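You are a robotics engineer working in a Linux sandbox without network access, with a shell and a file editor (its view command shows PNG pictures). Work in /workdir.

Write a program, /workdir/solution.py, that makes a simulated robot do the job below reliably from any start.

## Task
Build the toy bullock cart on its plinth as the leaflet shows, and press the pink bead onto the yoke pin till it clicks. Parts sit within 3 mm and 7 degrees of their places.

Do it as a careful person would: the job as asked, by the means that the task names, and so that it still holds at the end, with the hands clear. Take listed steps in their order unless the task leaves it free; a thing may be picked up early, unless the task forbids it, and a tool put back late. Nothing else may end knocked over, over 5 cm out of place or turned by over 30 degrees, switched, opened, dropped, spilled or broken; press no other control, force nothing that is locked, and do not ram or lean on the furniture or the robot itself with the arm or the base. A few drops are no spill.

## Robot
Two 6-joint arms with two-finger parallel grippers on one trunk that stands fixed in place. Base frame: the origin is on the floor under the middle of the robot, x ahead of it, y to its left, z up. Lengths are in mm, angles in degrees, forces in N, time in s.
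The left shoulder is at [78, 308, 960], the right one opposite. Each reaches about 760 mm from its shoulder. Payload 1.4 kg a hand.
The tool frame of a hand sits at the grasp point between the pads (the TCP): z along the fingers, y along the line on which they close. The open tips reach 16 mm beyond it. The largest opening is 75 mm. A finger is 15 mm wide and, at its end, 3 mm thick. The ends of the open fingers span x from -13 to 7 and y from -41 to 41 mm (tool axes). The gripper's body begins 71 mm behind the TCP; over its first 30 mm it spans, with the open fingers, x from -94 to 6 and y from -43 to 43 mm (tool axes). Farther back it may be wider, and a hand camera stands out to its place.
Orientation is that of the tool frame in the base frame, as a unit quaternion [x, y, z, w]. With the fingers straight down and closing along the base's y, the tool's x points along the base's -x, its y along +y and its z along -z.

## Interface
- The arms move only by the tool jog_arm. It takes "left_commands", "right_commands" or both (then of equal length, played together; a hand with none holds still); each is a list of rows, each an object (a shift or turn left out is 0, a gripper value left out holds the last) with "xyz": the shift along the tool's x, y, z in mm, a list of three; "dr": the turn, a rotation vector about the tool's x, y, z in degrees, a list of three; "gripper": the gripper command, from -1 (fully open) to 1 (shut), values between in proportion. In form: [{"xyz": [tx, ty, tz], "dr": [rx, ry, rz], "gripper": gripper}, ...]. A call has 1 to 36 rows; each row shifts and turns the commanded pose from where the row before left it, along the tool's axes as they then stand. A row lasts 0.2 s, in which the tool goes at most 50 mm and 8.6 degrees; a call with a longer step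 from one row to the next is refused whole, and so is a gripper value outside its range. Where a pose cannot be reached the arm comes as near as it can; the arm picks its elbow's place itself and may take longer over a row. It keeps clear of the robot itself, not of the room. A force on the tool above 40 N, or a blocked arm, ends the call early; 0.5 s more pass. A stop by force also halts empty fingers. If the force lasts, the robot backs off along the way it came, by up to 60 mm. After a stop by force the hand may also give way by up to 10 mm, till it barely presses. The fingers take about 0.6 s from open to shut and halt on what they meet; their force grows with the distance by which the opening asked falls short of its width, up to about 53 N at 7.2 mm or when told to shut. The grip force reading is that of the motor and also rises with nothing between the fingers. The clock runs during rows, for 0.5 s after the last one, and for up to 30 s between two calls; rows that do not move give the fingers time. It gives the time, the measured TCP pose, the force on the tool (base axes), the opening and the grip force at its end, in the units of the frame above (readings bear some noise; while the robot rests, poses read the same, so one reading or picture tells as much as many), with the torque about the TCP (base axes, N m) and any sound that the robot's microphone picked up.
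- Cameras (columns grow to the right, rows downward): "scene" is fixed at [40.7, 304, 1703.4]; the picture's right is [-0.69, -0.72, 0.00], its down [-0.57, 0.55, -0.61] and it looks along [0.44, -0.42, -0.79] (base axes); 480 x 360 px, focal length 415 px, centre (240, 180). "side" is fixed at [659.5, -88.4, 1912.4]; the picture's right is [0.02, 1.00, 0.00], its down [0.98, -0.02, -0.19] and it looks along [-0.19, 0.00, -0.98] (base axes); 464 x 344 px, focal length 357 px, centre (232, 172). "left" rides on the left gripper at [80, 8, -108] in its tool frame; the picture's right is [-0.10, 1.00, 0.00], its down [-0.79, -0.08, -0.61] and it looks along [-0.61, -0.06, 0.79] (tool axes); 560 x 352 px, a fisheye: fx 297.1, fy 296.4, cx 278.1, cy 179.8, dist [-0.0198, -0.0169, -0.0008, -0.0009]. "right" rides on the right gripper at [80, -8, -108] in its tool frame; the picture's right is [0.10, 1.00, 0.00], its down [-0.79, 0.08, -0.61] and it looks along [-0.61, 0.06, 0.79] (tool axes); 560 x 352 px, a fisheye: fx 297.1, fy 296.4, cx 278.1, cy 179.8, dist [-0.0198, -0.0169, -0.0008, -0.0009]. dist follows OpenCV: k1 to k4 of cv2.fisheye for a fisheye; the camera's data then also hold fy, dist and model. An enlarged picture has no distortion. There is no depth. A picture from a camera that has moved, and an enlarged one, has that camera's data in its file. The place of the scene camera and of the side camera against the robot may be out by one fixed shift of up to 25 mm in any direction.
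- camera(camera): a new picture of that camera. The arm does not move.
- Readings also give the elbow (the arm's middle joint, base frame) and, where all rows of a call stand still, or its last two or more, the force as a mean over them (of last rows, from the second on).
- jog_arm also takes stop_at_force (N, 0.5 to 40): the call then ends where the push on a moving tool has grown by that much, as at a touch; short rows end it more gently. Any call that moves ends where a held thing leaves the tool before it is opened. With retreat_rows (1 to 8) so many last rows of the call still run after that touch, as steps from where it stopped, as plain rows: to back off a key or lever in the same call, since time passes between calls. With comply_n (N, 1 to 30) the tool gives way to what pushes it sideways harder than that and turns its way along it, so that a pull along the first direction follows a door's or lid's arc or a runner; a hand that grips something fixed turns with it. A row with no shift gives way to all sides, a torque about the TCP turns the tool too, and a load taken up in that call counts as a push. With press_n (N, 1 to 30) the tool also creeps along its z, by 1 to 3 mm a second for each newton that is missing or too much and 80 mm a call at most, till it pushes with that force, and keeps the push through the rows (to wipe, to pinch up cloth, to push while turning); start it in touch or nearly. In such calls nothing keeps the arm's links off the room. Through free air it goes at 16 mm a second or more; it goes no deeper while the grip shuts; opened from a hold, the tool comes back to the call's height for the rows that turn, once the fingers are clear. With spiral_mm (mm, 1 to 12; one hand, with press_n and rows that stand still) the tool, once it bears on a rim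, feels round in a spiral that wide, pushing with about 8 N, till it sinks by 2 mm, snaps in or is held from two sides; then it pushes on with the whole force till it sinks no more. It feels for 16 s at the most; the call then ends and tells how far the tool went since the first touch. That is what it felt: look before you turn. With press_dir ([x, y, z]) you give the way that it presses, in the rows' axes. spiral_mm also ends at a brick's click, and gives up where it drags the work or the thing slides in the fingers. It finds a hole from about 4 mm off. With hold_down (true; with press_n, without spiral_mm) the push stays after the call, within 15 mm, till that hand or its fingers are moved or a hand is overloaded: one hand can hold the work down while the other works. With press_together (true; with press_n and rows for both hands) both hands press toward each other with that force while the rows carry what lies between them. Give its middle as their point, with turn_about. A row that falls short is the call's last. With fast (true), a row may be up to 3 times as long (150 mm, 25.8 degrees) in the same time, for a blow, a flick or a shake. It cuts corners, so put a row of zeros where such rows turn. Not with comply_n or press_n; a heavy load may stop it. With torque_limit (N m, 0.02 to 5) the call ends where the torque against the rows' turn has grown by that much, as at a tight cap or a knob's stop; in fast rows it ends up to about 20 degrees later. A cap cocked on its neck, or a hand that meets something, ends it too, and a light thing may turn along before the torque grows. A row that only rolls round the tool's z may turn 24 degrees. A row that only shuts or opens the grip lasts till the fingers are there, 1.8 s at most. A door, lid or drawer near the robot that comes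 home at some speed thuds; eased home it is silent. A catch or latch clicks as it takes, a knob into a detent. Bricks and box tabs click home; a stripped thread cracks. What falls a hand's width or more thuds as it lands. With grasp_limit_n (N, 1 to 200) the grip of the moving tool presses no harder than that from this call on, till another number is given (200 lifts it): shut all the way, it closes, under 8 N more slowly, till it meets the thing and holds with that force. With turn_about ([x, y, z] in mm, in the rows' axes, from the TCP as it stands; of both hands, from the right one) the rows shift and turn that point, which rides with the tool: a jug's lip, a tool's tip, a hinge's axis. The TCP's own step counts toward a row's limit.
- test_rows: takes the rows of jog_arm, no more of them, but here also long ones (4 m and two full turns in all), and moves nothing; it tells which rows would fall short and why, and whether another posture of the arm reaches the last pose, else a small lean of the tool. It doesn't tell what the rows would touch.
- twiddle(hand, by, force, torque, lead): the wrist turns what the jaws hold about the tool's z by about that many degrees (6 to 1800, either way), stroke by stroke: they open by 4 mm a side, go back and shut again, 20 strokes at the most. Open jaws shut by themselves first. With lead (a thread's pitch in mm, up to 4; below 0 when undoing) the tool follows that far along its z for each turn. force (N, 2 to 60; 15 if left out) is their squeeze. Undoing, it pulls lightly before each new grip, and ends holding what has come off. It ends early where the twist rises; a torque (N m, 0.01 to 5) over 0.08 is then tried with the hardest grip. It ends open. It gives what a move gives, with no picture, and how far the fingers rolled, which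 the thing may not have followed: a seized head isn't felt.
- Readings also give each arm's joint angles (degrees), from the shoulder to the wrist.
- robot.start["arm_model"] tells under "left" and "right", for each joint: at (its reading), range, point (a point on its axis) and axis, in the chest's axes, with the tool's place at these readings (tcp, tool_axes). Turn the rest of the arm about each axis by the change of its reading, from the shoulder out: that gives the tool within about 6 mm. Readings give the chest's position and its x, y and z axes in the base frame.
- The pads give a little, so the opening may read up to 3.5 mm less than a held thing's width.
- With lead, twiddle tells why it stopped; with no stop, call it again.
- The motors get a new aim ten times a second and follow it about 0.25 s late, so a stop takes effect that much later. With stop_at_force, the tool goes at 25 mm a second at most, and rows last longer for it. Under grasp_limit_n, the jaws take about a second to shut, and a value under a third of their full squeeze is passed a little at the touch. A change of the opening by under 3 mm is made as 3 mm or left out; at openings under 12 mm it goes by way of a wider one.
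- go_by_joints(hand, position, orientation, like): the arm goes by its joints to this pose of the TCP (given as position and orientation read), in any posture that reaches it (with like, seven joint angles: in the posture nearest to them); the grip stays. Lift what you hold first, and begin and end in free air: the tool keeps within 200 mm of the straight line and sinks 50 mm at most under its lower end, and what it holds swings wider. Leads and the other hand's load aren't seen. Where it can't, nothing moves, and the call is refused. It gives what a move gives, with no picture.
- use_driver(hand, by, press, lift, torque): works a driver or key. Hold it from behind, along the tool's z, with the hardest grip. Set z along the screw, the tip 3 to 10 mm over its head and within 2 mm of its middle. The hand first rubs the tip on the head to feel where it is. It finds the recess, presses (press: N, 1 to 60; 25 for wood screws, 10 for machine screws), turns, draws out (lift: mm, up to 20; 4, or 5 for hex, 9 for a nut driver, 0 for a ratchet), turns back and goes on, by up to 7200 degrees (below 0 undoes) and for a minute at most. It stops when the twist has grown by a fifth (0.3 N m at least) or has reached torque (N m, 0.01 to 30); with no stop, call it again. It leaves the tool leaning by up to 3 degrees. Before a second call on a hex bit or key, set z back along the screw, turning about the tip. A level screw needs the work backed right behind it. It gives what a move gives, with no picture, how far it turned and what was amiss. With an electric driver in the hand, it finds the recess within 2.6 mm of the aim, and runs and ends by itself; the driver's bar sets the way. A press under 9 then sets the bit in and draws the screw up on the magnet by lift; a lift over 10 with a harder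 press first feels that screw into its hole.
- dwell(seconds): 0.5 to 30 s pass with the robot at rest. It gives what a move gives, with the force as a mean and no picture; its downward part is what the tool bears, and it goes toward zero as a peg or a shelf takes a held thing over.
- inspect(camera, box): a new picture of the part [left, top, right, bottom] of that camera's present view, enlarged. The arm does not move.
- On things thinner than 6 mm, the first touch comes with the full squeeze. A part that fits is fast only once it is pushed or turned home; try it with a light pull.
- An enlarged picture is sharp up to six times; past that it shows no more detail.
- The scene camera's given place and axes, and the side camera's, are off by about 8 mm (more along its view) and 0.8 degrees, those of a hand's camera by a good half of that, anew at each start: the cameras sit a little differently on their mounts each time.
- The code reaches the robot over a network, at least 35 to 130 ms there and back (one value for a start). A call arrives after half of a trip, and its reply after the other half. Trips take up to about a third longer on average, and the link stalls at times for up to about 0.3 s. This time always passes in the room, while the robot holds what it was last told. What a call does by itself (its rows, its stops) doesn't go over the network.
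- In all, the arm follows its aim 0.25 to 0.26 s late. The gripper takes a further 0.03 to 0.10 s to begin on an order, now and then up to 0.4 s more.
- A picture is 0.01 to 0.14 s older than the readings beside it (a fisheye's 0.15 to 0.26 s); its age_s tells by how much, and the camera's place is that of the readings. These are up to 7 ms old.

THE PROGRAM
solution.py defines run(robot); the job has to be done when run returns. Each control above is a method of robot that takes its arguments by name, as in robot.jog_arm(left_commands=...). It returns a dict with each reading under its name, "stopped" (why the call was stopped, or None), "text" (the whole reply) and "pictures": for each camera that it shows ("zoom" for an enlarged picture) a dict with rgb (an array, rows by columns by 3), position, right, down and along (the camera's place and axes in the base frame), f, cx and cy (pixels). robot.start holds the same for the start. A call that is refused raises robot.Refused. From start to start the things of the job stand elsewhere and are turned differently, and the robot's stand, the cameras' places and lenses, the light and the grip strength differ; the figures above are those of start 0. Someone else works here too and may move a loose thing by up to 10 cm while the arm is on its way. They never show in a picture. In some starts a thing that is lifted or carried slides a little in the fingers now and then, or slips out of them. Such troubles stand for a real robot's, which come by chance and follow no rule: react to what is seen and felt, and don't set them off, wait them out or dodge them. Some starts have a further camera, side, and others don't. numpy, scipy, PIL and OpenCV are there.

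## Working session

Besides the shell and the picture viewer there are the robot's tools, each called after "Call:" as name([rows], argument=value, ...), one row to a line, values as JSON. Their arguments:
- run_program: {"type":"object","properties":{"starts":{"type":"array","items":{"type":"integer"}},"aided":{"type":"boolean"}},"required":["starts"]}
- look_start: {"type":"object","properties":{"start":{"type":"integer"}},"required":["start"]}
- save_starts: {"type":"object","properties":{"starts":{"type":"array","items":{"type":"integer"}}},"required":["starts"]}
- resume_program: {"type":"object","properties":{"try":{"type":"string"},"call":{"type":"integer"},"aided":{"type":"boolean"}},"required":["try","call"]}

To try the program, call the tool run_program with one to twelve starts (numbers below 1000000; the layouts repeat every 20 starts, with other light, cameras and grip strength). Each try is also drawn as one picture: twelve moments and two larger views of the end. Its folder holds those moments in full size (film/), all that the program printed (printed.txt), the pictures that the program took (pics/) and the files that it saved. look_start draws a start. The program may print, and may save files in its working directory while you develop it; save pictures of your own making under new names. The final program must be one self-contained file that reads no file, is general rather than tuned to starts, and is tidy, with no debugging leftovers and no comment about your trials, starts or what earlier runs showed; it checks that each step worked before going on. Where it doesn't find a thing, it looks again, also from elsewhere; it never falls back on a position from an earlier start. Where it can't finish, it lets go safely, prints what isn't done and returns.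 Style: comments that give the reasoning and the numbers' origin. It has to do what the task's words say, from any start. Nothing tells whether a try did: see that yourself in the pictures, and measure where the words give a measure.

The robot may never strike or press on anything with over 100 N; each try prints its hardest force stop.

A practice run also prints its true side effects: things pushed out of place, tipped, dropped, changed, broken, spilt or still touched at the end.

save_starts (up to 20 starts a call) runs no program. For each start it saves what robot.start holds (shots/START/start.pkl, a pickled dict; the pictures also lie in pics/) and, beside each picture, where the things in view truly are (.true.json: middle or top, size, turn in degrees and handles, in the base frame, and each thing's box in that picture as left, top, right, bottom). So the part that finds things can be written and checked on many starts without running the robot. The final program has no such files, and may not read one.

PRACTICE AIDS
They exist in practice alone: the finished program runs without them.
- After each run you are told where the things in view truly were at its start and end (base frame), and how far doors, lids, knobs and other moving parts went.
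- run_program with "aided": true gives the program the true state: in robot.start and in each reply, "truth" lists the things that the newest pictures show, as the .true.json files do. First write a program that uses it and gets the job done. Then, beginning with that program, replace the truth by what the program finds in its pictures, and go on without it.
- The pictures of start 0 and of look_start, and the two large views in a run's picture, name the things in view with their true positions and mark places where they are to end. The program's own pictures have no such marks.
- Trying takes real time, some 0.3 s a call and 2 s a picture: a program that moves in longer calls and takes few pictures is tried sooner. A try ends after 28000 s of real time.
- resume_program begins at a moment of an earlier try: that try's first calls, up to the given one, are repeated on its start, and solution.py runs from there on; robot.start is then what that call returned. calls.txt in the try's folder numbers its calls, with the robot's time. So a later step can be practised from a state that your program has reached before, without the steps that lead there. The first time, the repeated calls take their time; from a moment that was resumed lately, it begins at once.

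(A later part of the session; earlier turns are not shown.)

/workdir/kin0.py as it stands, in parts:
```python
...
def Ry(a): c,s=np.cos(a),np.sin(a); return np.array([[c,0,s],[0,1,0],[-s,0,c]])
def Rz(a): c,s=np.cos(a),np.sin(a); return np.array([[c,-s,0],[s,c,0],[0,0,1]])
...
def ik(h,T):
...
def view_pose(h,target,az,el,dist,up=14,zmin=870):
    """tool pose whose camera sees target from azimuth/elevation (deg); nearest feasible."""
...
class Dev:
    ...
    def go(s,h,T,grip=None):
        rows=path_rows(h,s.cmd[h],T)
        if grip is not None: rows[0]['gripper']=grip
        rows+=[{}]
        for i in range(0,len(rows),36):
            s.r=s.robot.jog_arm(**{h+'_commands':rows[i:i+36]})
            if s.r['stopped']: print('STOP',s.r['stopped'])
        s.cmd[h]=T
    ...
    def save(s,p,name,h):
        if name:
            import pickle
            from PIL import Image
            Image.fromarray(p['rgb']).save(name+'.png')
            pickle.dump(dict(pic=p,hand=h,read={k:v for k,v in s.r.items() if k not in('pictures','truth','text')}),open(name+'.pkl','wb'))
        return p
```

```bash
cd /workdir && cat src/a_geometry.py src/b_parts.py
```

```text
import itertools

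import cv2
import numpy as np
from scipy.spatial import ConvexHull, cKDTree
from scipy.spatial.transform import Rotation

X, Y, Z = np.eye(3)
DEG = np.pi / 180


# ---------------------------------------------------------------- poses (4 x 4 matrices, mm)

def unit(v):
    v = np.asarray(v, float)
    return v / np.maximum(np.linalg.norm(v, axis=-1, keepdims=True), 1e-12)


def frame(rotation=np.eye(3), position=(0, 0, 0)):
    """A pose, or a stack of poses, from rotation matrices and positions."""
    rotation, position = np.asarray(rotation, float), np.asarray(position, float)
    pose = np.zeros(np.broadcast_shapes(rotation.shape[:-2], position.shape[:-1]) + (4, 4))
    pose[..., :3, :3], pose[..., :3, 3], pose[..., 3, 3] = rotation, position, 1
    return pose


def shift(*position):
    return frame(position=position[0] if len(position) == 1 else position)


def turn(axis, angle=1.0):
    """The turn about an axis by an angle in radians, or by each of an array of angles."""
    vector = np.asarray(angle, float)[..., None] * np.asarray(axis, float)
    return frame(Rotation.from_rotvec(vector.reshape(-1, 3)).as_matrix().reshape(vector.shape[:-1] + (3, 3)))


def inverse(pose):
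    rotation = np.swapaxes(pose[..., :3, :3], -1, -2)
    return frame(rotation, -(rotation @ pose[..., :3, 3:])[..., 0])


def carry(pose, points):
    """Points of a frame, given in the frame that its pose is given in."""
    return np.asarray(points, float) @ np.swapaxes(pose[..., :3, :3], -1, -2) + (
        pose[..., None, :3, 3] if pose.ndim > 2 else pose[:3, 3])


def rotvec(pose):
    return Rotation.from_matrix(pose[..., :3, :3]).as_rotvec()


def small_pose(step):
    """The pose for six numbers: a rotation vector and a shift."""
    return shift(step[3:]) @ turn(step[:3])


def adjoint(pose):
    """Maps a small motion in a frame's own axes to the same motion about the origin of the outer frame."""
    rotation = pose[:3, :3]
    return np.block([[rotation, np.zeros((3, 3))], [np.cross(pose[:3, 3], rotation.T).T, rotation]])


def along(axis, position=(0, 0, 0)):
    """A frame whose z lies along the axis."""
    z = unit(axis)
    x = unit(np.cross(Y if abs(z[1]) < 0.9 else X, z))
    return frame(np.c_[x, np.cross(z, x), z], position)


def angle_between(a, b):
    return np.arccos(np.clip(np.sum(unit(a) * unit(b), -1), -1, 1))


def dot(a, b):
    return np.einsum('...i,...i->...', a, b)


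# ---------------------------------------------------------------- solids

class Lathe:
    """A turned solid. The profile runs from bottom to top as (radius, height[, paint up to here])."""

    def __init__(self, paint, profile, pose=np.eye(4)):
        self.pose, self.paints = pose, []
        for point in profile[1:]:
            self.paints.append(PAINT_NUMBER[point[2] if len(point) > 2 else paint])
        self.profile = np.array([point[:2] for point in profile], float)


class Block:
    """The convex hull of some corners."""

    def __init__(self, paint, corners):
        self.paint, self.corners = PAINT_NUMBER[paint], np.array(corners, float)


def box(paint, xs, ys, zs):
    return Block(paint, list(itertools.product(xs, ys, zs)))


def rod(paint, start, end, radius, end_radius=None):
    length = np.linalg.norm(np.subtract(end, start))
    return Lathe(paint, [(0, 0), (radius, 0), (end_radius or radius, length), (0, length)],
                 along(np.subtract(end, start), start))


def ball(paint, centre, radius, length=None, axis=Z):
    arc = np.linspace(0, np.pi, 9)
    return Lathe(paint, list(zip(radius * np.sin(arc), -(length or radius) * np.cos(arc))), along(axis, centre))


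def mouth(centre, radius, axis=Z):
    """A hole as it looks from outside: a dark disc that lies just on the surface."""
    return Lathe('hole', [(radius, 0), (radius, 0.03), (0, 0.04)], along(axis, centre))


def steps(length, spacing, least=1):
    """Fractions that divide a length evenly."""
    count = max(least, int(length / spacing + 0.63))
    return (np.arange(count) + 0.5) / count


class Shape:
    """A rigid set of solids, laid out for ray casting, for finding its edges and for clearance checks."""

    def __init__(self, solids, spacing=1.0, grain=2.5):
        self.spacing, self.grain = spacing, grain
        self.cones, self.planes, self.blocks, self.creases, self.flanks, self.skin = [], [], [], [], [], []
        for solid in solids:
            (self.add_lathe if isinstance(solid, Lathe) else self.add_block)(solid)
        self.cones = np.reshape(self.cones, (-1, 12))     # base, axis, radius, its growth, height, paint, reach, side
        self.planes = np.reshape(self.planes, (-1, 16, 4))
        self.blocks = np.reshape(self.blocks, (-1, 5))    # middle, reach, paint
        self.creases = np.vstack(self.creases)            # point, tangent, both normals, sharp or not, spacing
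        self.flanks = np.vstack(self.flanks + [np.zeros((0, 11))])   # point of the axis, axis, radius, normal, side, spacing
        skin = np.vstack(self.skin)
        self.points, self.normals, self.paints = skin[:, :3], skin[:, 3:6], skin[:, 6].astype(int)
        self.middle = (self.points.min(0) + self.points.max(0)) / 2
        self.reach = np.linalg.norm(self.points - self.middle, axis=1).max() + grain
        # A golden-ratio sequence: any share of the edge points picked by it is spread evenly.
        self.lots = np.arange(len(self.creases) + len(self.flanks)) * 0.6180339887 % 1

    def add_lathe(self, lathe):
        x, y, axis = lathe.pose[:3, :3].T
        origin, profile = lathe.pose[:3, 3], lathe.profile
        spans = np.diff(profile, axis=0)
        normals = unit(spans[:, ::-1] * [1, -1])

        def ring(radius, spacing, least, phase=0.0):
            angles = 2 * np.pi * (steps(2 * np.pi * radius, spacing, least) + phase)
            return np.outer(np.cos(angles), x) + np.outer(np.sin(angles), y)

        for i, ((radius, height), (wider, higher), (outward, upward)) in enumerate(zip(profile, spans, normals)):
            base, length, paint = origin + height * axis, np.hypot(wider, higher), lathe.paints[i]
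            rise = higher if abs(higher) > 0.01 else 0.01      # a flat face is a very low cone
            reach = np.hypot(max(radius, radius + wider), higher / 2)
            self.cones.append([*base, *axis, radius, wider, rise, paint, reach, 1])
            for t in steps(length, self.grain):
                out = ring(radius + t * wider, self.grain, 3, 0.37 * t)
                self.skin.append(np.c_[base + t * higher * axis + (radius + t * wider) * out,
                                       outward * out + upward * axis, np.full(len(out), paint)])
            if abs(outward) > 0.2 and length > 0.2:
                ts = steps(length, self.spacing)
                self.flanks += [np.array([[*(base + t * higher * axis), *axis, radius + t * wider, outward, upward,
                                           side, length / len(ts)] for t in ts]) for side in (1, -1)]
            if radius > 0 and (i > 0 or np.allclose(profile[0], profile[-1])):
                out = ring(radius, self.spacing, 16)
                sharp = normals[i - 1] @ normals[i] < np.cos(28 * DEG) or lathe.paints[i - 1] != paint
                self.creases.append(np.c_[base + radius * out, np.cross(axis, out),
                                          normals[i - 1, 0] * out + normals[i - 1, 1] * axis, outward * out + upward * axis,
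                                          np.tile([sharp, 2 * np.pi * radius / len(out)], (len(out), 1))])

    def add_block(self, block):
        corners, hull = block.corners, ConvexHull(block.corners)
        faces = {}
        for plane in hull.equations:
            faces[tuple(np.flatnonzero(abs(corners @ plane[:3] + plane[3]) < 1e-6))] = plane
        faces = sorted(faces.items())
        self.planes.append(np.array([faces[i % len(faces)][1] for i in range(16)]))
        middle = corners.mean(0)
        self.blocks.append([*middle, np.linalg.norm(corners - middle, axis=1).max(), block.paint])
        for (one, plane), (other, next_plane) in itertools.combinations(faces, 2):
            ends = corners[sorted(set(one) & set(other))]
            if len(ends) == 2:
                length = np.linalg.norm(ends[1] - ends[0])
                ts = steps(length, self.spacing)
                sharp = plane[:3] @ next_plane[:3] < np.cos(28 * DEG)
                self.creases.append(np.c_[ends[0] + np.outer(ts, ends[1] - ends[0]), np.tile(
                    [*unit(ends[1] - ends[0]), *plane[:3], *next_plane[:3], sharp, length / len(ts)], (len(ts), 1))])
                ts = steps(length, self.grain)
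                self.skin.append(np.c_[ends[0] + np.outer(ts, ends[1] - ends[0]), np.tile(
                    [*unit(plane[:3] + next_plane[:3]), block.paint], (len(ts), 1))])
        for members, plane in faces:
            face = along(plane[:3], corners[members[0]])
            flat = carry(inverse(face), corners[list(members)])
            low, size = flat.min(0), np.ptp(flat, axis=0)
            grid = np.meshgrid(*[low[k] + size[k] * steps(size[k], self.grain) for k in (0, 1)], [0])
            points = carry(face, np.stack(grid, -1).reshape(-1, 3))
            points = points[(points @ hull.equations[:, :3].T + hull.equations[:, 3]).max(1) < 1e-6]
            self.skin.append(np.c_[points, np.tile([*plane[:3], block.paint], (len(points), 1))])

    def outline(self, eye):
        """Points and tangents of all edges, whether each may show from the eye, and the length it stands for."""
        c, f = self.creases, self.flanks
        one, other = dot(eye - c[:, :3], c[:, 6:9]) > 0, dot(eye - c[:, :3], c[:, 9:12]) > 0
        shows = (one != other) | (one & (c[:, 12] > 0))
        # A cone's silhouette lies where its normal is square to the line of sight.
        axis, radius, outward, upward, side = f[:, 3:6], f[:, 6], f[:, 7], f[:, 8], f[:, 9]
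        height = dot(eye - f[:, :3], axis)
        toward = eye - f[:, :3] - height[:, None] * axis
        cos = (radius - upward * height / outward) / (np.linalg.norm(toward, axis=1) + 1e-9)
        sin = side * np.sqrt(np.clip(1 - cos * cos, 0, 1))
        out = cos[:, None] * unit(toward) + sin[:, None] * np.cross(axis, unit(toward))
        return (np.vstack([c[:, :3], f[:, :3] + radius[:, None] * out]),
                np.vstack([c[:, 3:6], outward[:, None] * axis - upward[:, None] * out]),
                np.r_[shows, abs(cos) < 0.98], np.r_[c[:, 13], f[:, 10]])


class Stage:
    """Placed shapes as seen from one eye; tells what rays from that eye meet first."""

    def __init__(self, placed, eye):
        cones, planes, blocks = [], [], []
        for number, (shape, pose) in enumerate(placed):
            rotation, position = pose[:3, :3], pose[:3, 3] - eye
            c, b, normals = shape.cones, shape.blocks, shape.planes[..., :3] @ rotation.T
            cones.append(np.c_[c[:, :3] @ rotation.T + position, c[:, 3:6] @ rotation.T, c[:, 6:11], np.full(len(c), number)])
            planes.append(np.dstack([normals, shape.planes[..., 3] - normals @ position]))
            blocks.append(np.c_[b[:, :3] @ rotation.T + position, b[:, 3:], np.full(len(b), number)])
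        self.cones, self.planes, self.blocks = np.vstack(cones), np.vstack(planes), np.vstack(blocks)

    @staticmethod
    def near_pairs(rays, middles, reaches):
        """The rays and solids for which the ray meets the solid's bounding ball."""
        square = dot(middles, middles) - reaches ** 2
        least = np.where(square > 0, np.sqrt(abs(square)), -1e9)
        return np.nonzero(rays @ middles.T > least)

    def cast(self, rays):
        """For each unit ray: distance, number of the shape (-1 for none), paint and normal."""
        c = self.cones
        i, k = self.near_pairs(rays, c[:, :3] + c[:, 3:6] * c[:, 8:9] / 2, c[:, 10])
        c, d = c[k], rays[i]
        base, axis, slope = c[:, :3], c[:, 3:6], c[:, 7] / c[:, 8]
        z0, z1 = -dot(base, axis), dot(d, axis)
        r0, r1 = c[:, 6] + slope * z0, slope * z1
        qa, qb, qc = 1 - z1 * z1 - r1 * r1, -dot(base, d) - z0 * z1 - r0 * r1, dot(base, base) - z0 * z0 - r0 * r0
        square = qb * qb - qa * qc
        ts = (np.array([[1], [-1]]) * np.sqrt(abs(square)) - qb) / (qa + 1e-15)
        share = (z0 + ts * z1) / c[:, 8]
        t = np.where((square > 0) & (share >= 0) & (share <= 1) & (ts > 0), ts, np.inf).min(0)
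        hit = np.isfinite(t)
        c, t, i, axis = c[hit], t[hit], i[hit], axis[hit]
        out = t[:, None] * d[hit] - c[:, :3]
        out = unit(out - dot(out, axis)[:, None] * axis)
        hits = [np.c_[i, t, c[:, 11], c[:, 9], unit(c[:, 8:9] * out - c[:, 7:8] * axis)]]

        i, k = self.near_pairs(rays, self.blocks[:, :3], self.blocks[:, 3])
        planes = self.planes[k]
        facing = dot(planes[..., :3], rays[i, None]) + 1e-12
        ts = -planes[..., 3] / facing
        entries = np.where(facing < 0, ts, -np.inf)
        t = entries.max(1)
        hit = (t < np.where(facing > 0, ts, np.inf).min(1)) & (t > 0)
        hits.append(np.c_[i, t, self.blocks[k, 5], self.blocks[k, 4], planes[np.arange(len(k)), entries.argmax(1), :3]][hit])

        hits = np.vstack(hits)
        hits = hits[np.argsort(hits[:, 1])]
        which, first = np.unique(hits[:, 0].astype(int), return_index=True)
        result = np.tile([1e5, -1, 0, 0, 0, 0], (len(rays), 1))
        result[which] = hits[first, 1:]
        return result[:, 0], result[:, 1].astype(int), result[:, 2].astype(int), result[:, 3:]


# ---------------------------------------------------------------- what things look like
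# Sizes in mm, measured in enlarged pictures of the parts.

# Usual colour (RGB), and how much brightness and hue vary with the light (as logarithms).
PAINTS = {
    'unknown': (90, 90, 90, 1.2, 0.6),
    'table': (85, 118, 145, 0.35, 0.12),
    'tray': (180, 140, 88, 0.3, 0.08),
    'maroon': (88, 40, 34, 0.4, 0.15),
    'black': (35, 31, 30, 0.5, 0.15),
    'hole': (45, 25, 15, 0.5, 0.4),
    'peg': (185, 145, 100, 0.35, 0.1),
    'orange': (235, 125, 45, 0.25, 0.2),
    'red': (165, 45, 32, 0.3, 0.25),
    'yellow': (200, 155, 30, 0.3, 0.25),
    'green': (48, 108, 50, 0.35, 0.2),
    'blue': (48, 75, 155, 0.35, 0.2),
    'pink': (205, 75, 130, 0.3, 0.2),
    'white': (175, 170, 160, 0.35, 0.1),
    'brass': (135, 110, 52, 0.5, 0.2),
    'skin': (160, 88, 45, 0.3, 0.15),
    'grey': (80, 78, 78, 0.6, 0.08),
}
PAINT_NUMBER = {name: number for number, name in enumerate(PAINTS)}

TABLE_TOP = 740
TRAY_HEIGHT = 16
SLAB, POST_TOP = ~15.53, ~66.67          # heights of the plinth's top and of its posts
POCKET_X, POCKET_Y, POCKET_FLOOR = ~60.62, ~38.16, ~7.88
BED_X = ~-72.25                        # where the middle of the bed lies on the plinth
PEG_X = ~51.40                         # the plinth's pegs, from the middle of the bed
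DECK = ~8.99                          # thickness of the bed
STAKE_X, STAKE_Y, RIDER_X = ~43.99, ~22.43, ~22.03
AXLE_Z, PIN_Y = ~-7.22, ~59.57            # the axle's height, and the cross holes in it
HUB, BOLSTER = ~9.86, ~30.01             # half the length of a hub, and of the block that it rests against
YOKE_X, POLE_TOP, SEAT_TOP = ~165.04, ~8.51, ~14.54
STAKE_TOP = ~39.83


def peg(length, radius=2.5):
    """The profile of a peg with a pointed end, up to the shoulder at height 0."""
    return [(0, -length, 'peg'), (~1.45, -length, 'peg'), (radius, ~1.37 - length, 'peg'), (radius, 0, 'peg')]


def plinth_shape():
    long, wide, half_x, half_y = 138, 64, ~32.61, ~13.57
    back, front = POCKET_X - half_x, POCKET_X + half_x
    solids = [box('maroon', (-long, back), (-wide, wide), (0, SLAB)), box('maroon', (front, long), (-wide, wide), (0, SLAB)),
              box('maroon', (back, front), (-wide, wide), (0, POCKET_FLOOR))]
    for ys in ((-wide, -POCKET_Y - half_y), (half_y - POCKET_Y, POCKET_Y - half_y), (POCKET_Y + half_y, wide)):
        solids.append(box('maroon', (back, front), ys, (POCKET_FLOOR, SLAB)))
    for x in (BED_X - PEG_X, BED_X + PEG_X):
        solids.append(Lathe('black', [(~9.43, SLAB), (~7.58, ~22.01), (~5.84, ~40.22), (~7.45, ~58.01), (~7.96, POST_TOP),
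                                      (~2.84, POST_TOP), (~3.11, ~73.49, 'peg'), (~1.56, 75, 'peg'), (0, 75, 'peg')], shift(x, 0, 0)))
    solids.append(Lathe('black', [(~6.63, SLAB), (~4.62, ~21.77), (~2.86, ~39.18), (~4.46, ~58.44), (~5.32, POST_TOP), (0, POST_TOP)],
                        shift(~93.94, 0, 0)))
    return Shape(solids, 1.5, 3)


def bed_shape():
    long, wide, pole, block, seat, stub = ~60.07, ~29.90, ~5.04, ~7.51, ~2.94, ~4.63
    tip = ~24.97
    solids = [box('orange', (-long, long), (-wide, wide), (0, DECK)),
              box('orange', (long, 234 - long), (-pole, pole), (0, POLE_TOP)),
              box('maroon', (-block, block), (-BOLSTER, BOLSTER), (~-15.92, 0)),
              box('peg', (YOKE_X - seat, YOKE_X + seat), (-seat, seat), (POLE_TOP, SEAT_TOP)),
              Lathe('peg', [(~2.69, SEAT_TOP), (~1.67, ~25.34), (~0.21, tip), (0, tip)], shift(YOKE_X, 0, 0))]
    for side in (1, -1):
        solids += [Lathe('peg', [(stub, BOLSTER), (stub, ~68.61), (~1.35, 71), (0, 71)], along(side * Y, (0, 0, AXLE_Z))),
                   mouth((0, side * PIN_Y, AXLE_Z + stub - 0.1), ~2.04)]
        solids += [mouth((x, y, DECK), ~2.93) for x, y in ((side * PEG_X, 0), (side * RIDER_X, 0), (0, side * STAKE_Y),
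                                                        (STAKE_X, side * STAKE_Y), (-STAKE_X, side * STAKE_Y))]
    return Shape(solids)


def wheel_shape():
    inner, side, tyre, outer, bore, nose, belly = ~33.83, ~3.97, ~2.99, ~41.31, ~6.41, ~8.28, ~10.68
    shoulder, lip = ~2.33, ~40.27
    solids = [Lathe('red', [(inner, -side), (lip, -side), (outer, -tyre), (outer, tyre, 'black'), (lip, side), (inner, side),
                            (inner, -side)]),
              Lathe('green', [(bore, -HUB), (nose, -HUB), (belly, -shoulder), (belly, shoulder), (nose, HUB), (bore, HUB),
                              (bore, -HUB)])]
    for angle in np.arange(8) * 45 * DEG:
        way = np.array([np.cos(angle), np.sin(angle), 0])
        solids.append(rod('yellow', 10 * way, inner * way, ~2.04))
    return Shape(solids, 1.5)


def linchpin_shape():
    pin, length, top = ~1.85, ~11.18, ~17.74
    return Shape([Lathe('brass', [(0, -length), (~1.12, -length), (pin, ~-10.28), (pin, 0), (~4.96, 0), (~5.71, ~1.63), (~5.76, ~13.36),
                                  (~3.98, top), (0, top)])], 0.6, 1.5)


def stake_shape(paint):
    return Shape([Lathe(paint, peg(9) + [
        (~5.75, 0), (~5.79, ~3.95), (~4.65, ~7.66, 'black'), (~5.60, ~11.75), (~5.85, ~26.18), (~4.83, ~32.00), (~4.96, ~35.71, 'black'),
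        (~5.51, ~35.70), (~6.05, STAKE_TOP), (~2.35, STAKE_TOP), (~2.57, ~49.05, 'peg'), (~0.61, 52, 'peg'), (0, 52, 'peg')])], 0.8, 2)


def churn_shape():
    return Shape([Lathe('blue', peg(9) + [
        (~7.72, 0), (~12.08, ~5.71), (~13.68, ~13.87), (~13.39, ~16.97, 'white'), (~12.20, ~21.99), (~6.14, ~31.09), (~6.94, ~35.68),
        (~9.29, ~39.64), (~9.48, ~46.01), (0, 47)])])


def driver_shape():
    top = ~64.52
    return Shape([Lathe('white', peg(9) + [
        (~10.91, 0), (~11.97, ~6.01), (~10.43, ~20.06), (~10.29, ~23.88, 'pink'), (~10.99, ~34.06), (~4.99, ~40.95), (~7.21, ~44.00, 'skin'),
        (~7.95, ~53.37, 'skin'), (~8.80, ~53.16, 'pink'), (~12.17, ~57.32, 'pink'), (~9.75, top, 'pink'), (0, top, 'pink')])])


def bead_shape():
    top = ~19.20
    return Shape([Lathe('pink', [(0, 0), (~2.64, 0, 'hole'), (~6.15, 0), (~7.46, ~3.11), (~7.60, ~13.03), (~7.15, ~14.46), (~3.57, top),
                                 (0, top)])], 0.6, 1.5)


def rail_shape():
    return Shape([box('green', (-56, 56), (-6, 6), (0, 8))] + [mouth((x, 0, 8), ~2.75) for x in (-STAKE_X, 0, STAKE_X)])


def yoke_shape():
    long, wide, high, hole = ~57.71, ~5.66, ~6.74, ~3.34
    return Shape([box('blue', (-long, long), (-wide, wide), (0, high)), box('hole', (-hole, hole), (-hole, hole), (high, high + 0.04))])


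def bullock_shape():
    long, wide, base, back = ~34.30, ~12.89, ~6.77, ~47.62
    solids = [box('green', (-long, long), (-wide, wide), (0, base)),
              Lathe('white', [(0, ~-38.61), (~8.13, ~-36.34), (~12.41, ~-30.86), (~13.69, ~-17.90), (~14.05, ~-16.07, 'yellow'),
                              (~14.10, ~2.03, 'red'), (~13.82, ~3.80, 'yellow'), (~13.77, ~14.31), (~12.60, ~23.87), (0, ~30.81)],
                    along(X, (0, 0, back))),
              ball('white', (~13.13, 0, ~62.56), ~7.66),
              rod('white', (~21.31, 0, ~48.21), (~45.76, 0, ~55.21), ~9.41, ~6.86),
              Lathe('white', [(0, ~-2.10), (~4.37, 0), (~8.48, ~6.71), (~5.10, ~23.11), (~4.32, ~27.16, 'black'), (0, 24, 'black')],
                    along((1, 0, ~-0.62), (~44.86, 0, ~60.79))),
              rod('black', (~-39.45, 0, ~48.92), (~-39.14, 0, ~25.98), 1.3)]
    for side in (1, -1):
        horn = [(~48.01, side * ~4.50, ~62.99), (~48.13, side * ~10.75, ~68.92), (~47.70, side * ~11.35, ~77.36), (~49.05, side * ~6.44, 85)]
        solids += [rod('orange', horn[i], horn[i + 1], 2.6 - 0.6 * i, 2 - 0.6 * i) for i in range(3)]
        solids += [Lathe('white', [(~3.59, base), (~3.47, ~10.37, 'black'), (~3.06, ~19.74), (~5.37, 42)], shift(x, side * ~7.03, 0))
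                   for x in (~20.16, ~-23.79)]
    return Shape(solids, 1.3)


# The trays: origin in the middle of the top; x runs from the near edge to the far one.
LEFT_HOLES = [(~-110.06, ~65.08), (~-110.04, ~0.01)]
RIGHT_HOLES = [(~-85.07, ~-49.95), (~-85.17, ~-108.13)]
BED_AT = (65, 60, 20)
WHEELS_AT = [(-50, 65.5, 29.2), (-50, -59.5, 29.2)]
STAKES_AT = [(x, y, 0) for x in (-105.5, -55.5) for y in (105, 55, 5)]       # the first and the last are yellow
RAILS_AT = [(-0.5, 63, 8), (44.5, 63, 8)]
YOKE_AT = (89.5, 63.5, 8)
TRAY_HALF = np.array([140, 135])


def tray_shape(holes, radius, battens):
    return Shape([box('tray', *np.outer(TRAY_HALF, (-1, 1)), (-TRAY_HEIGHT, 0))] + [mouth((x, y, 0), radius) for x, y in holes]
                 + [box('tray', xs, (y - 3, y + 3), (0, height)) for xs, y, height in battens], 2, 4)


def left_tray_shape():
    return tray_shape(LEFT_HOLES, ~2.49, [((~29.97, ~100.70), y, BED_AT[2]) for y in (~26.01, ~96.08)])


def right_tray_shape():
    return tray_shape(RIGHT_HOLES, ~3.26, [((~-18.93, ~107.09), y, YOKE_AT[2]) for y in (~40.16, ~84.59)])


def finger_shape(side):
    """A finger in tool axes, with its pad at y = 0. Each level is z, then the spans in x and y."""
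    levels = [(16, (~-4.77, ~4.66), (0, ~1.83)), (~13.52, (~-8.83, 7), (0, ~2.00)), (~-12.67, (~-32.13, ~7.42), (~0.86, ~6.16)),
              (~-55.89, (~-68.00, ~8.70), (~3.03, ~22.44)), (-71, (-85, 7), (3, 23))]
    rings = [[(x, side * y, z) for x in xs for y in ys] for z, xs, ys in levels]
    return Shape([Block('grey', low + high) for low, high in zip(rings, rings[1:])], 1, 3)
```

```bash
cd /workdir && cat src/c_sight.py
```

```text
# ---------------------------------------------------------------- belief: where things are, and how sure that is

class Node:
    """A frame that hangs on a parent frame. Its uncertain numbers are a slice of the belief's state."""

    def __init__(self, belief, name, shape=None, size=6):
        self.belief, self.name, self.shape = belief, name, shape
        self.parent, self.local = None, np.eye(4)
        self.slots = slice(len(belief.spread), len(belief.spread) + size)
        belief.spread = np.pad(belief.spread, (0, size))
        belief.nodes.append(self)

    def pose(self):
        return self.local if self.parent is None else self.parent.pose() @ self.local

    def middle(self):
        return carry(self.pose(), self.shape.middle)

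    def motion(self):
        """How each number of the state turns and shifts this frame (about the base frame's origin)."""
        motion = np.zeros((6, len(self.belief.spread))) if self.parent is None else self.parent.motion()
        motion[:, self.slots] += adjoint(self.pose())
        return motion

    def correct(self, step):
        self.local = self.local @ small_pose(step)

    def put(self, parent, local, degrees, mm):
        """Forgets all that was known: the frame now stands at that pose on the parent, give or take so much."""
        self.parent, self.local = parent, local
        self.belief.spread[self.slots], self.belief.spread[:, self.slots] = 0, 0
        self.loosen(degrees, mm)

    def loosen(self, degrees, mm, about=None):
        """Allows for a chance turn and shift: one figure each, or three along the parent's axes."""
        if about is None:
            about = np.zeros(3) if self.shape is None else self.shape.middle
        axes = adjoint(frame(self.local[:3, :3].T, about)) * np.r_[np.ones(3) * degrees * DEG, np.ones(3) * mm]
        self.belief.spread[self.slots, self.slots] += axes @ axes.T

    def hand_over(self, parent):
        """Hangs the frame on another parent where it stands; what is known of its pose is kept."""
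        pose, change = self.pose(), np.eye(len(self.belief.spread))
        motion = self.motion() - (0 if parent is None else parent.motion())
        change[self.slots] = adjoint(inverse(pose)) @ motion
        self.belief.spread = change @ self.belief.spread @ change.T
        self.parent, self.local = parent, pose if parent is None else inverse(parent.pose()) @ pose

    def motion_against(self, other, point):
        """As motion, but relative to another frame and about a point."""
        return adjoint(shift(-point)) @ (self.motion() - (0 if other is None else other.motion()))

    def doubt(self, other, point):
        """The covariance of one of its points relative to another frame."""
        motion = self.motion_against(other, point)[3:]
        return motion @ self.belief.spread @ motion.T


def opponent(colours):
    """Logarithmic brightness, red against green and yellow against blue. Differences ignore a colour cast."""
    return np.log(colours + 12) @ np.array([[1 / 3, 1, 0.5], [1 / 3, -1, 0.5], [1 / 3, 0, -1]], np.float32)


PAINT_TABLE = np.array(list(PAINTS.values()), np.float32)
PAINT_COLOUR = opponent(PAINT_TABLE[:, :3])


class Picture:
    """An enlarged picture; those have no distortion."""

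    def __init__(self, data, camera, blur=0.8):
        self.camera, self.focal, self.centre = camera, data['f'], np.array([data['cx'], data['cy']]) - 0.5
        self.rgb = cv2.GaussianBlur(data['rgb'].astype(np.float32), (0, 0), blur)
        self.size = np.array(self.rgb.shape[1::-1])

    def reduced(self, size):
        if size == 1:
            return self
        small = cv2.resize(self.rgb, None, fx=1 / size, fy=1 / size, interpolation=cv2.INTER_AREA)
        cx, cy = (self.centre + 0.5) / size
        return Picture({'rgb': small, 'f': self.focal / size, 'cx': cx, 'cy': cy}, self.camera, 0.5)

    def project(self, points):
        """Pixels and depths of points."""
        seen = carry(inverse(self.camera.pose()), points)
        return seen[..., :2] / np.maximum(seen[..., 2:], 1) * self.focal + self.centre, seen[..., 2]

    def rays(self, pixels):
        return unit(np.c_[(pixels - self.centre) / self.focal, np.ones(len(pixels))]) @ self.camera.pose()[:3, :3].T

    def holds(self, pixels, margin=0):
        return np.all((pixels >= margin) & (pixels <= self.size - 1 - margin), -1)

    def may_show(self, thing):
        pixel, depth = self.project(thing.middle())
        reach = thing.shape.reach
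        return depth > -reach and (depth < 1.5 * reach or self.holds(pixel, -1.5 * self.focal * reach / depth))


def sample(image, pixels):
    pixels = pixels.astype(np.float32)
    return cv2.remap(image, pixels[..., 0], pixels[..., 1], cv2.INTER_LINEAR, borderMode=cv2.BORDER_REPLICATE)


class Edges:
    """The edge points of one thing that should show in a picture, with the paints on their two sides."""

    REACH = 9       # pixels searched on either side

    def __init__(self, picture, thing, stage, number, count):
        self.picture, self.thing, self.middle = picture, thing, thing.middle()
        pose, camera = thing.pose(), picture.camera.pose()
        eye = camera[:3, 3]
        points, tangents, shows, lengths = thing.shape.outline(carry(inverse(pose), eye))
        index = np.flatnonzero(shows)
        points = carry(pose, points[index])
        pixels, depths = picture.project(points)
        runs = picture.project(points + 0.1 * tangents[index] @ pose[:3, :3].T)[0] - pixels
        lengths = 10 * np.linalg.norm(runs, axis=1) * lengths[index] * (picture.holds(pixels, 4) & (depths > 30))
        keep = thing.shape.lots[index] < lengths / max(3, lengths.sum() / count)
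        index, points, pixels, depths = index[keep], points[keep], pixels[keep], depths[keep]
        normals = unit(runs[keep][:, ::-1] * [1, -1])

        # One ray through each point tells whether it is hidden, one on either side what lies there.
        hits = stage.cast(picture.rays(np.vstack([pixels, pixels - 1.3 * normals, pixels + 1.3 * normals])))
        distance, owner, paint, facing = (hit.reshape(3, len(points), *hit.shape[1:]) for hit in hits)
        behind = distance - np.linalg.norm(points - eye, axis=1)
        slack = 1 + 8 * depths / picture.focal
        own = (owner[1:] == number) & (abs(behind[1:]) < 2.5 * slack)
        differs = (paint[1] != paint[2]) | (dot(facing[1], facing[2]) < np.cos(28 * DEG)) | (own[0] != own[1])
        keep = (behind[0] > -0.6) & own.any(0) & differs & np.all(own | (behind[1:] > -slack), 0)
        self.index, self.points, self.pixels, self.normals = index[keep], points[keep], pixels[keep], normals[keep]
        self.paints, self.scale = paint[1:, keep], picture.focal / depths[keep]
        self.outward = (own[0] * 1.0 - own[1])[keep]

        # How each point moves in the picture, and along its normal, as the thing turns about its middle and shifts.
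        slope = np.dstack([np.tile(np.eye(2), (len(self), 1, 1)), (picture.centre - self.pixels) / picture.focal])
        slope = slope * self.scale[:, None, None] @ camera[:3, :3].T
        self.flow = np.dstack([np.cross((self.points - self.middle)[:, None], slope), slope])
        self.rows = (self.normals[..., None] * self.flow).sum(1)
        self.jump = PAINT_COLOUR[self.paints[1]] - PAINT_COLOUR[self.paints[0]]
        self.vary = np.sqrt((PAINT_TABLE[self.paints, 3:] ** 2).sum(0))
        self.plain = (self.paints[0] == self.paints[1])      # a mere crease may not show at all
        self.vary[self.plain] = 0.5, 0.15
        self.worth = np.where(self.plain, 0.25, 1.0)

    def __len__(self):
        return len(self.points)

    def likeness(self, jumps):
        """From 0 to 1: how like the expected edge these changes of colour are (points, candidates, 3)."""
        hue, expected = jumps[..., 1:], self.jump[:, None, 1:]
        # Glare and shade wash hues out, so a good part of the expected change of hue is enough.
        share = np.clip(dot(hue, expected) / (dot(expected, expected) + 1e-6), 0.45, 1.1)
        miss = hue - share[..., None] * expected
        odd = dot(miss, miss) / self.vary[:, 1:] ** 2 + ((jumps[..., 0] - 0.8 * self.jump[:, :1]) / self.vary[:, :1]) ** 2
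        strength = jumps[..., 0] ** 2 + 2 * dot(hue, hue)
        faint = 0.004 + 0.03 * (self.jump[:, :1] ** 2 + 2 * dot(expected, expected)) * (self.paints.min(0) > 0)[:, None]
        return strength / (strength + faint) / (1 + odd / 6) ** 3

    def measure(self):
        """Finds, along each normal, the places where the colour changes fastest."""
        offsets = np.arange(-self.REACH - 2, self.REACH + 3)
        line = self.pixels[:, None] + offsets[:, None] * self.normals[:, None]
        sideways = (self.normals[:, ::-1] * [1.2, -1.2])[:, None]
        colours = sum(sample(self.picture.rgb, line + k * sideways) for k in (-1, 0, 1)) / 3
        change = colours[:, 2:] - colours[:, :-2]
        grey = change.mean(-1, keepdims=True)
        change = np.linalg.norm(grey + 1.5 * (change - grey), axis=-1)
        before, here, after = change[:, :-2], change[:, 1:-1], change[:, 2:]
        peak = (here > before) & (here >= after) & self.picture.holds(line[:, 2:-2], 2)
        self.places = offsets[2:-2] + peak * 0.5 * (after - before) / np.maximum(2 * here - before - after, 1e-6)
        colours = opponent(colours)
        self.weights = peak * self.likeness(colours[:, 4:] - colours[:, :-4])

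    def evidence(self, move, blur):
        """What the edges found near the places expected after that move say, as information matrix and vector."""
        miss = self.places - (self.rows @ move)[:, None]
        chances = self.weights * np.exp(-0.5 * (miss / blur) ** 2)
        total = chances.sum(1)
        self.found, self.trust = dot(chances, self.places) / (total + 1e-9), total / (total + 0.08)
        self.support = self.trust @ self.worth / self.worth.sum()
        # The model's own faults don't average out, so many points count for no more than forty.
        weights = self.trust * np.sqrt(self.worth) / (0.25 * blur ** 2 + (0.12 * self.scale) ** 2) * min(1, 40 / len(self))
        return self.weigh(weights, self.found)

    def weigh(self, weights, offsets):
        # Blur makes an outline look a little too fat or too thin; that mustn't be taken for nearness.
        rows = np.c_[self.rows, self.outward]
        matrix, vector = rows.T * weights @ rows, rows.T * weights @ offsets
        tie = matrix[:6, 6] / (matrix[6, 6] + 1 / 0.5 ** 2)
        return matrix[:6, :6] - np.outer(tie, matrix[6, :6]), vector[:6] - tie * vector[6]

    def agreement(self, colours, moves, step):
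        """How much of the outline meets edges in a blurred picture, for each set of moves (points, sets, 2)."""
        pixels, across = self.pixels[:, None] + moves, (0.7 * step + 1) * self.normals[:, None]
        scores = self.likeness(sample(colours, pixels + across) - sample(colours, pixels - across))
        return self.worth @ np.where(self.picture.holds(pixels), scores, 0.15)


class Belief:
    """One Kalman filter over the poses of all things, hands and cameras, fed with the edges in pictures."""

    def __init__(self):
        self.nodes, self.spread = [], np.zeros((0, 0))
        self.scenery = []       # all that has a shape and a known place

    def correct(self, step):
        for node in self.nodes:
            if step[node.slots].any():
                node.correct(step[node.slots])

    def remember(self):
        return [(node, dict(vars(node))) for node in self.nodes], self.spread.copy()

    def restore(self, memory):
        for node, state in memory[0]:
            vars(node).update(state)
        self.spread = memory[1].copy()

    def edges(self, picture, things, count):
        shown = [thing for thing in self.scenery if picture.may_show(thing)]
        stage = Stage([(thing.shape, thing.pose()) for thing in shown], picture.camera.pose()[:3, 3])
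        edges = [Edges(picture, thing, stage, shown.index(thing), count) for thing in things if thing in shown]
        return [e for e in edges if e.worth.sum() >= 8]

    def track(self, picture, things):
        """Corrects the belief by a picture. Returns, for each thing that should show, the share of its edges found."""
        moved = self.rough_fit(picture, things)
        moved, self.spread, edges = self.fit(picture, things, self.spread, moved,
                                             [(3.5, 3, 2.5, 2), (2.5, 1.8, 1.4), (1.5, 1.2, 1.2)], 350)
        picture.edges = edges
        return {e.thing: e.support for e in edges}

    def fit(self, picture, things, spread, moved, rounds, count):
        """An iterated Kalman update, begun that far from the prior. Each round finds the edges anew and then
        narrows down on them. Returns the whole step made in the state, the new covariance and the edges."""
        for blurs in rounds:
            edges = self.edges(picture, things, count)
            if not edges:
                self.correct(-moved)
                return 0 * moved, spread, []
            for e in edges:
                e.measure()
            motion = np.vstack([e.thing.motion_against(picture.camera, e.middle) for e in edges])
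            reach = spread @ motion.T
            doubt, start, move = motion @ reach, -motion @ moved, np.zeros(len(motion))
            for blur in blurs:
                matrix, vector = np.zeros_like(doubt), np.zeros_like(move)
                for k, e in enumerate(edges):
                    own = slice(6 * k, 6 * k + 6)
                    evidence = e.evidence(move[own], blur)
                    if e.support > 0.4:
                        matrix[own, own], vector[own] = evidence
                gain = np.linalg.inv(np.eye(len(move)) + matrix @ doubt)
                pull = gain @ (vector - matrix @ start)
                move = start + doubt @ pull
            self.correct(reach @ pull - moved)
            moved = reach @ pull
        spread = spread - reach @ gain @ matrix @ reach.T
        return moved, (spread + spread.T) / 2, edges

    def rough_fit(self, picture, things):
        """Brings the outlines to within a few pixels. Returns the step made in the state.

        Each thing in turn, the plainest first, is slid over the picture as far as its doubt allows, with all
        that would have to move along. The best few places are tried out in a reduced picture."""
        moved, spread, done = np.zeros(len(self.spread)), self.spread, set()
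        edges = self.edges(picture, things, 100)
        while any(e.thing not in done for e in edges):
            leader = max((e for e in edges if e.thing not in done), key=lambda e: e.worth.sum() * np.ptp(e.pixels, axis=0).min())
            done.add(leader.thing)
            motions = {e: e.thing.motion_against(picture.camera, e.middle) for e in edges}
            slide = leader.flow.mean(0) @ motions[leader]
            doubt = slide @ spread @ slide.T
            if np.trace(doubt) < 3.5 ** 2:
                continue
            radius = min(3.5 * np.sqrt(np.linalg.eigvalsh(doubt)[-1]) + 3, 250)
            step = np.clip(radius / 11, 1.5, max(1.5, np.ptp(leader.pixels, axis=0).max() / 20, radius / 25))
            shifts = step * (np.argwhere(np.ones((2 * int(radius / step) + 1,) * 2)) - int(radius / step))
            doubt += np.eye(2) * (step / 2) ** 2
            far = dot(shifts @ np.linalg.inv(doubt), shifts)
            shifts, far = shifts[far < 14], far[far < 14]
            states = spread @ slide.T @ np.linalg.inv(doubt)
            group = []
            for e in edges:
                own = e.flow.mean(0) @ motions[e]
                if e is leader or np.trace(own @ states @ doubt @ (own @ states).T) > 0.75 * np.trace(own @ spread @ own.T):
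                    group.append(e)
            colours = opponent(cv2.GaussianBlur(picture.rgb, (0, 0), 0.45 * step))
            scores = sum(e.agreement(colours, np.swapaxes(e.flow @ (motions[e] @ states) @ shifts.T, 1, 2), step) for e in group)
            scores = scores / sum(e.worth.sum() for e in group) - 0.003 * far
            usual, top, tries = np.median(scores), scores.max(), []
            group, sizes = [e.thing for e in group], [size for size in (4, 2) if step > 1.5 * size] + [1]
            while len(tries) < 3 and scores.max() >= top - 0.35 * (top - usual):
                best = np.argmax(scores)
                scores[np.linalg.norm(shifts - shifts[best], axis=1) < 3.5 * step] = -1
                tried = states @ shifts[best]
                self.correct(tried)
                for size in sizes:
                    tried, after, found = self.fit(picture.reduced(size), group, spread, tried, [(4, 3, 2.5, 2, 1.5)], 120)
                support = sum(e.support * e.worth.sum() for e in found) / (sum(e.worth.sum() for e in found) + 3)
                tries.append((support - 0.003 * far[best], tried, after))
                self.correct(-tried)
            support, tried, after = max(tries, key=lambda one: one[0])
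            if support > 0.4:
                self.correct(tried)
                moved, spread = moved + tried, after
                edges = self.edges(picture, things, 100)
        return moved
```

```bash
cd /workdir && cat > solution.py <<'EOF'
import numpy as np, sys, os, time, pickle
sys.path.insert(0,'/workdir')
from kin0 import *
def tool(P,az,tilt,roll=0):
    T=np.eye(4); T[:3,:3]=Rz(np.radians(az))@Ry(np.radians(180-tilt))@Rz(np.radians(roll)); T[:3,3]=P; return T
def run(robot):
    d=Dev(robot); h='left'; s=int(os.getcwd().split('start')[-1])
    if s==0: Ts=[view_pose(h,[610,260,790],0,70,290),view_pose(h,[600,260,780],-10,35,300),tool([500,260,880],0,0),tool([520,260,880],0,12)]
    else: Ts=[tool([480,320,880],0,-5),tool([540,320,880],0,25),tool([500,320,880],0,5),tool([530,320,880],0,0,80)]
    for k,T in enumerate(Ts):
        if ik(h,T) is None: print('no ik',k); continue
        d.go(h,T); print(k,np.degrees(ik(h,T)).round(),d.r['t'])
        for j in range(9):
            r=robot.inspect(camera=h,box=[130,30,430,290]); d.save(r['pictures']['zoom'],'p%d_%d'%(k,j),h)
            z=r['pictures']['zoom']
            if j>=5: d.r=robot.dwell(seconds=1.0)
    print(r['text'])
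EOF
cat sess.py; cat /tmp/c1.py
```

```text
import sys; sys.path.insert(0,'/workdir')
import fit; from fit import *
def ls(pat): return sorted(f[len('/workdir/runs/'):-4] for f in glob.glob('/workdir/runs/'+pat+'.pkl') if not f.endswith('_f.pkl'))
def lying(s,k,pn,a,b,z,back,dip=0):
    p=[p for p in s.pics if p.name.endswith(pn)][0]; A,Bb=s.ray(p,*a,z-dip*.5),s.ray(p,*b,z+dip*.5); u=unit(Bb-A)
    return late(s,k,along(u,A+u*back),(3,3,3),(2,2,1.))
def late(s,k,T,deg,mm):
    old=s.B.spread.copy(); b=s.add(k,T,deg,mm); n=len(old)
    P=np.zeros_like(s.B.spread); P[:n,:n]=s.prior; P[n:,n:]=s.B.spread[n:,n:]; s.prior=P; s.local0.append(b.local.copy())
    for p in s.pics:
        s.select(p)
        if p.may_show(b) and p.tool is not None:
            keep=s.B.spread.copy(); s.B.track(p,[b]); s.B.spread=keep
    return b
def sessions(cal=False):
    ss=[]
    for st,pats in((0,['004_start0/*_0','004_start0/*_[1-4]','009_start0/own*']),(4,['012_start4/[bp]*','012_start4/churn*','012_start4/calL'+('*' if cal else '0[0-5]')]),(9,['012_start9/[bp]*','012_start9/churn*','012_start9/calR'+('*' if cal else '0[0-5]')])):
        s=Sess(st); ss.append(s)
        for pat in pats:
            for f in ls(pat): s.pic(f)
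        s.init()
    s0,s4,s9=ss
    s0.pics=[p for p in s0.pics if not p.name.endswith('own_half') and not p.name.endswith('own_open') and not p.name.endswith('own_shut')]+[setattr(p,'use',('fp','fm')) or p for p in s0.pics if '/own' in p.name]
    lying(s0,'driver','driver_1',(320,414),(510,369),752,9)
    lying(s4,'linchpin','pinA0',(391,332),(226,309),746,12); lying(s4,'linchpin','pinB0',(201,296),(346,379),746,12)
    lying(s4,'bead','bead0',(245,362),(322,353),764,0)
    lying(s9,'churn','churnL0',(308,158),(240,344),753,9,-8)
    p=[p for p in s9.pics if p.name.endswith('bullL0')][0]
    a,b=s9.ray(p,298,253,765),s9.ray(p,168,364,765); x=unit(b-a); z=np.cross(Z,x); m=s9.ray(p,188,210,753)
    if z@(m-a)<0: z=-z
    c=(a+b)/2; c[2]=753
    late(s9,'bullock',frame(np.c_[x,np.cross(z,x),z],c),3,(3,3,1))
    return ss
import sys; sys.path.insert(0,'/workdir')
from dev import *
from kin0 import *
np.set_printoptions(suppress=True,linewidth=200,precision=1)
D=pickle.load(open('cal.pkl','rb'))
def jac(h,q):
    T=fk(h,q); J=[]
    for i in range(6):
        d=np.zeros(6); d[i]=1e-5; U=fk(h,q+d); J.append(np.r_[Rot.from_matrix(U[:3,:3]@T[:3,:3].T).as_rotvec(),U[:3,3]-T[:3,3]]/1e-5)
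    return np.array(J).T
for d in D:
    if 'cal' not in d['name'] or d['sup']<.55: continue
    h=d['hand']; q=qread(d['read'],h); T,U=d['T'],d['true']
    e=np.r_[Rot.from_matrix(U[:3,:3]@T[:3,:3].T).as_rotvec(),U[:3,3]-T[:3,3]]
    print(d['name'][-8:].rjust(8),np.degrees(q).round().astype(int),'rot',np.degrees(e[:3]),'pos',e[3:],'dq',np.degrees(np.linalg.solve(jac(h,q),e)))
```

Call:
run_program(starts=[0,4])

```text
start 0: the program ran to its end; ended at 42 s after 56 calls; force stops 0; side effects: none; picture: runs/014_start0/film.png
truly, at the start (base frame, mm): cart plinth middle [581.0, -77.0, 777.0], turned -90.0 degrees; brass linchpin middle [542.0, 373.0, 755.0], turned 55.0 degrees; cart side rail middle [550.0, -324.0, 768.0], turned -85.0 degrees; cart wheel middle [495.0, 156.0, 785.0], turned -90.0 degrees; cart wheel middle [495.0, 281.0, 785.0], turned -90.0 degrees; brass linchpin middle [416.0, 55.0, 755.0], turned 15.0 degrees; cart side rail middle [595.0, -320.0, 768.0], turned -85.0 degrees; red cart stake middle [446.0, -341.0, 777.0], turned 95.0 degrees; wooden bullock middle [675.0, -431.0, 798.0], turned 155.0 degrees; yellow cart stake middle [442.0, -291.0, 777.0], turned 95.0 degrees; red cart stake middle [450.0, -391.0, 777.0], turned 95.0 degrees; red cart stake middle [492.0, -287.0, 777.0], turned 95.0 degrees; cart bed middle [610.0, 218.0, 782.0], turned -90.0 degrees; yellow cart stake middle [500.0, -386.0, 777.0], turned 95.0 degrees; red cart stake middle [496.0, -337.0, 777.0], turned 95.0 degrees; toy milk churn middle [359.0, -366.0, 753.0], turned -55.0 degrees
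truly, at the end (base frame, mm): cart plinth middle [581.0, -77.0, 777.0], turned -90.0 degrees; brass linchpin middle [542.0, 373.0, 755.0], turned 55.0 degrees; cart side rail middle [550.0, -324.0, 768.0], turned -85.0 degrees; cart wheel middle [495.0, 156.0, 785.0], turned -90.0 degrees; cart wheel middle [495.0, 281.0, 785.0], turned -90.0 degrees; brass linchpin middle [416.0, 55.0, 755.0], turned 15.0 degrees; cart side rail middle [595.0, -320.0, 768.0], turned -85.0 degrees; red cart stake middle [446.0, -341.0, 777.0], turned 95.0 degrees; wooden bullock middle [675.0, -431.0, 798.0], turned 155.0 degrees; yellow cart stake middle [442.0, -291.0, 777.0], turned 95.0 degrees; red cart stake middle [450.0, -391.0, 777.0], turned 95.0 degrees; red cart stake middle [492.0, -287.0, 777.0], turned 95.0 degrees; cart bed middle [610.0, 218.0, 782.0], turned -90.0 degrees; yellow cart stake middle [500.0, -386.0, 777.0], turned 95.0 degrees; red cart stake middle [496.0, -337.0, 777.0], turned 95.0 degrees; toy milk churn middle [359.0, -366.0, 753.0], turned -55.0 degrees
0 [ -4.  57.  29.  83.   1. -10.] 3.2
1 [ -1.  17. 106.  26.  -5.   2.] 13.4
2 [-5. 54. 49. 77.  0. -5.] 23.3
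3 [-5. 44. 65. 59.  1. -5.] 33.3
1.50 times; it has an f, cx and cy of its own

start 4: the program ran to its end; ended at 45 s after 56 calls; force stops 0; side effects: none; picture: runs/014_start4/film.png
truly, at the start (base frame, mm): cart plinth middle [588.0, -34.0, 777.0], turned -94.0 degrees; brass linchpin middle [421.0, 424.0, 746.0], turned 171.0 degrees; cart side rail middle [542.0, -274.0, 768.0], turned -91.0 degrees; cart wheel middle [497.0, 206.0, 785.0], turned -90.0 degrees; cart wheel middle [497.0, 331.0, 785.0], turned -90.0 degrees; brass linchpin middle [377.0, 110.0, 746.0], turned 78.0 degrees; cart side rail middle [587.0, -275.0, 768.0], turned -91.0 degrees; red cart stake middle [437.0, -280.0, 777.0], turned 89.0 degrees; wooden bullock middle [631.0, -539.0, 753.0], turned -7.0 degrees; yellow cart stake middle [438.0, -230.0, 777.0], turned 89.0 degrees; red cart stake middle [436.0, -330.0, 777.0], turned 89.0 degrees; red cart stake middle [488.0, -231.0, 777.0], turned 89.0 degrees; cart bed middle [612.0, 268.0, 782.0], turned -90.0 degrees; yellow cart stake middle [486.0, -331.0, 777.0], turned 89.0 degrees; red cart stake middle [487.0, -281.0, 777.0], turned 89.0 degrees; toy milk churn middle [455.0, -385.0, 775.0], turned 89.0 degrees
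truly, at the end (base frame, mm): cart plinth middle [588.0, -34.0, 777.0], turned -94.0 degrees; brass linchpin middle [421.0, 424.0, 746.0], turned 171.0 degrees; cart side rail middle [542.0, -274.0, 768.0], turned -91.0 degrees; cart wheel middle [497.0, 206.0, 785.0], turned -90.0 degrees; cart wheel middle [497.0, 331.0, 785.0], turned -90.0 degrees; brass linchpin middle [377.0, 110.0, 746.0], turned 78.0 degrees; cart side rail middle [587.0, -275.0, 768.0], turned -91.0 degrees; red cart stake middle [437.0, -280.0, 777.0], turned 89.0 degrees; wooden bullock middle [631.0, -539.0, 753.0], turned -7.0 degrees; yellow cart stake middle [438.0, -230.0, 777.0], turned 89.0 degrees; red cart stake middle [436.0, -330.0, 777.0], turned 89.0 degrees; red cart stake middle [488.0, -231.0, 777.0], turned 89.0 degrees; cart bed middle [612.0, 268.0, 782.0], turned -90.0 degrees; yellow cart stake middle [486.0, -331.0, 777.0], turned 89.0 degrees; red cart stake middle [487.0, -281.0, 777.0], turned 89.0 degrees; toy milk churn middle [455.0, -385.0, 775.0], turned 89.0 degrees
0 [ 2. 54. 50. 81.  0.  2.] 2.4
1 [ 3. 36. 82. 38. -1.  2.] 13.2
2 [ 2. 47. 61. 67. -0.  2.] 23.8
3 [-3. 51. 54. 75.  0. 77.] 36.2
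1.50 times; it has an f, cx and cy of its own
```

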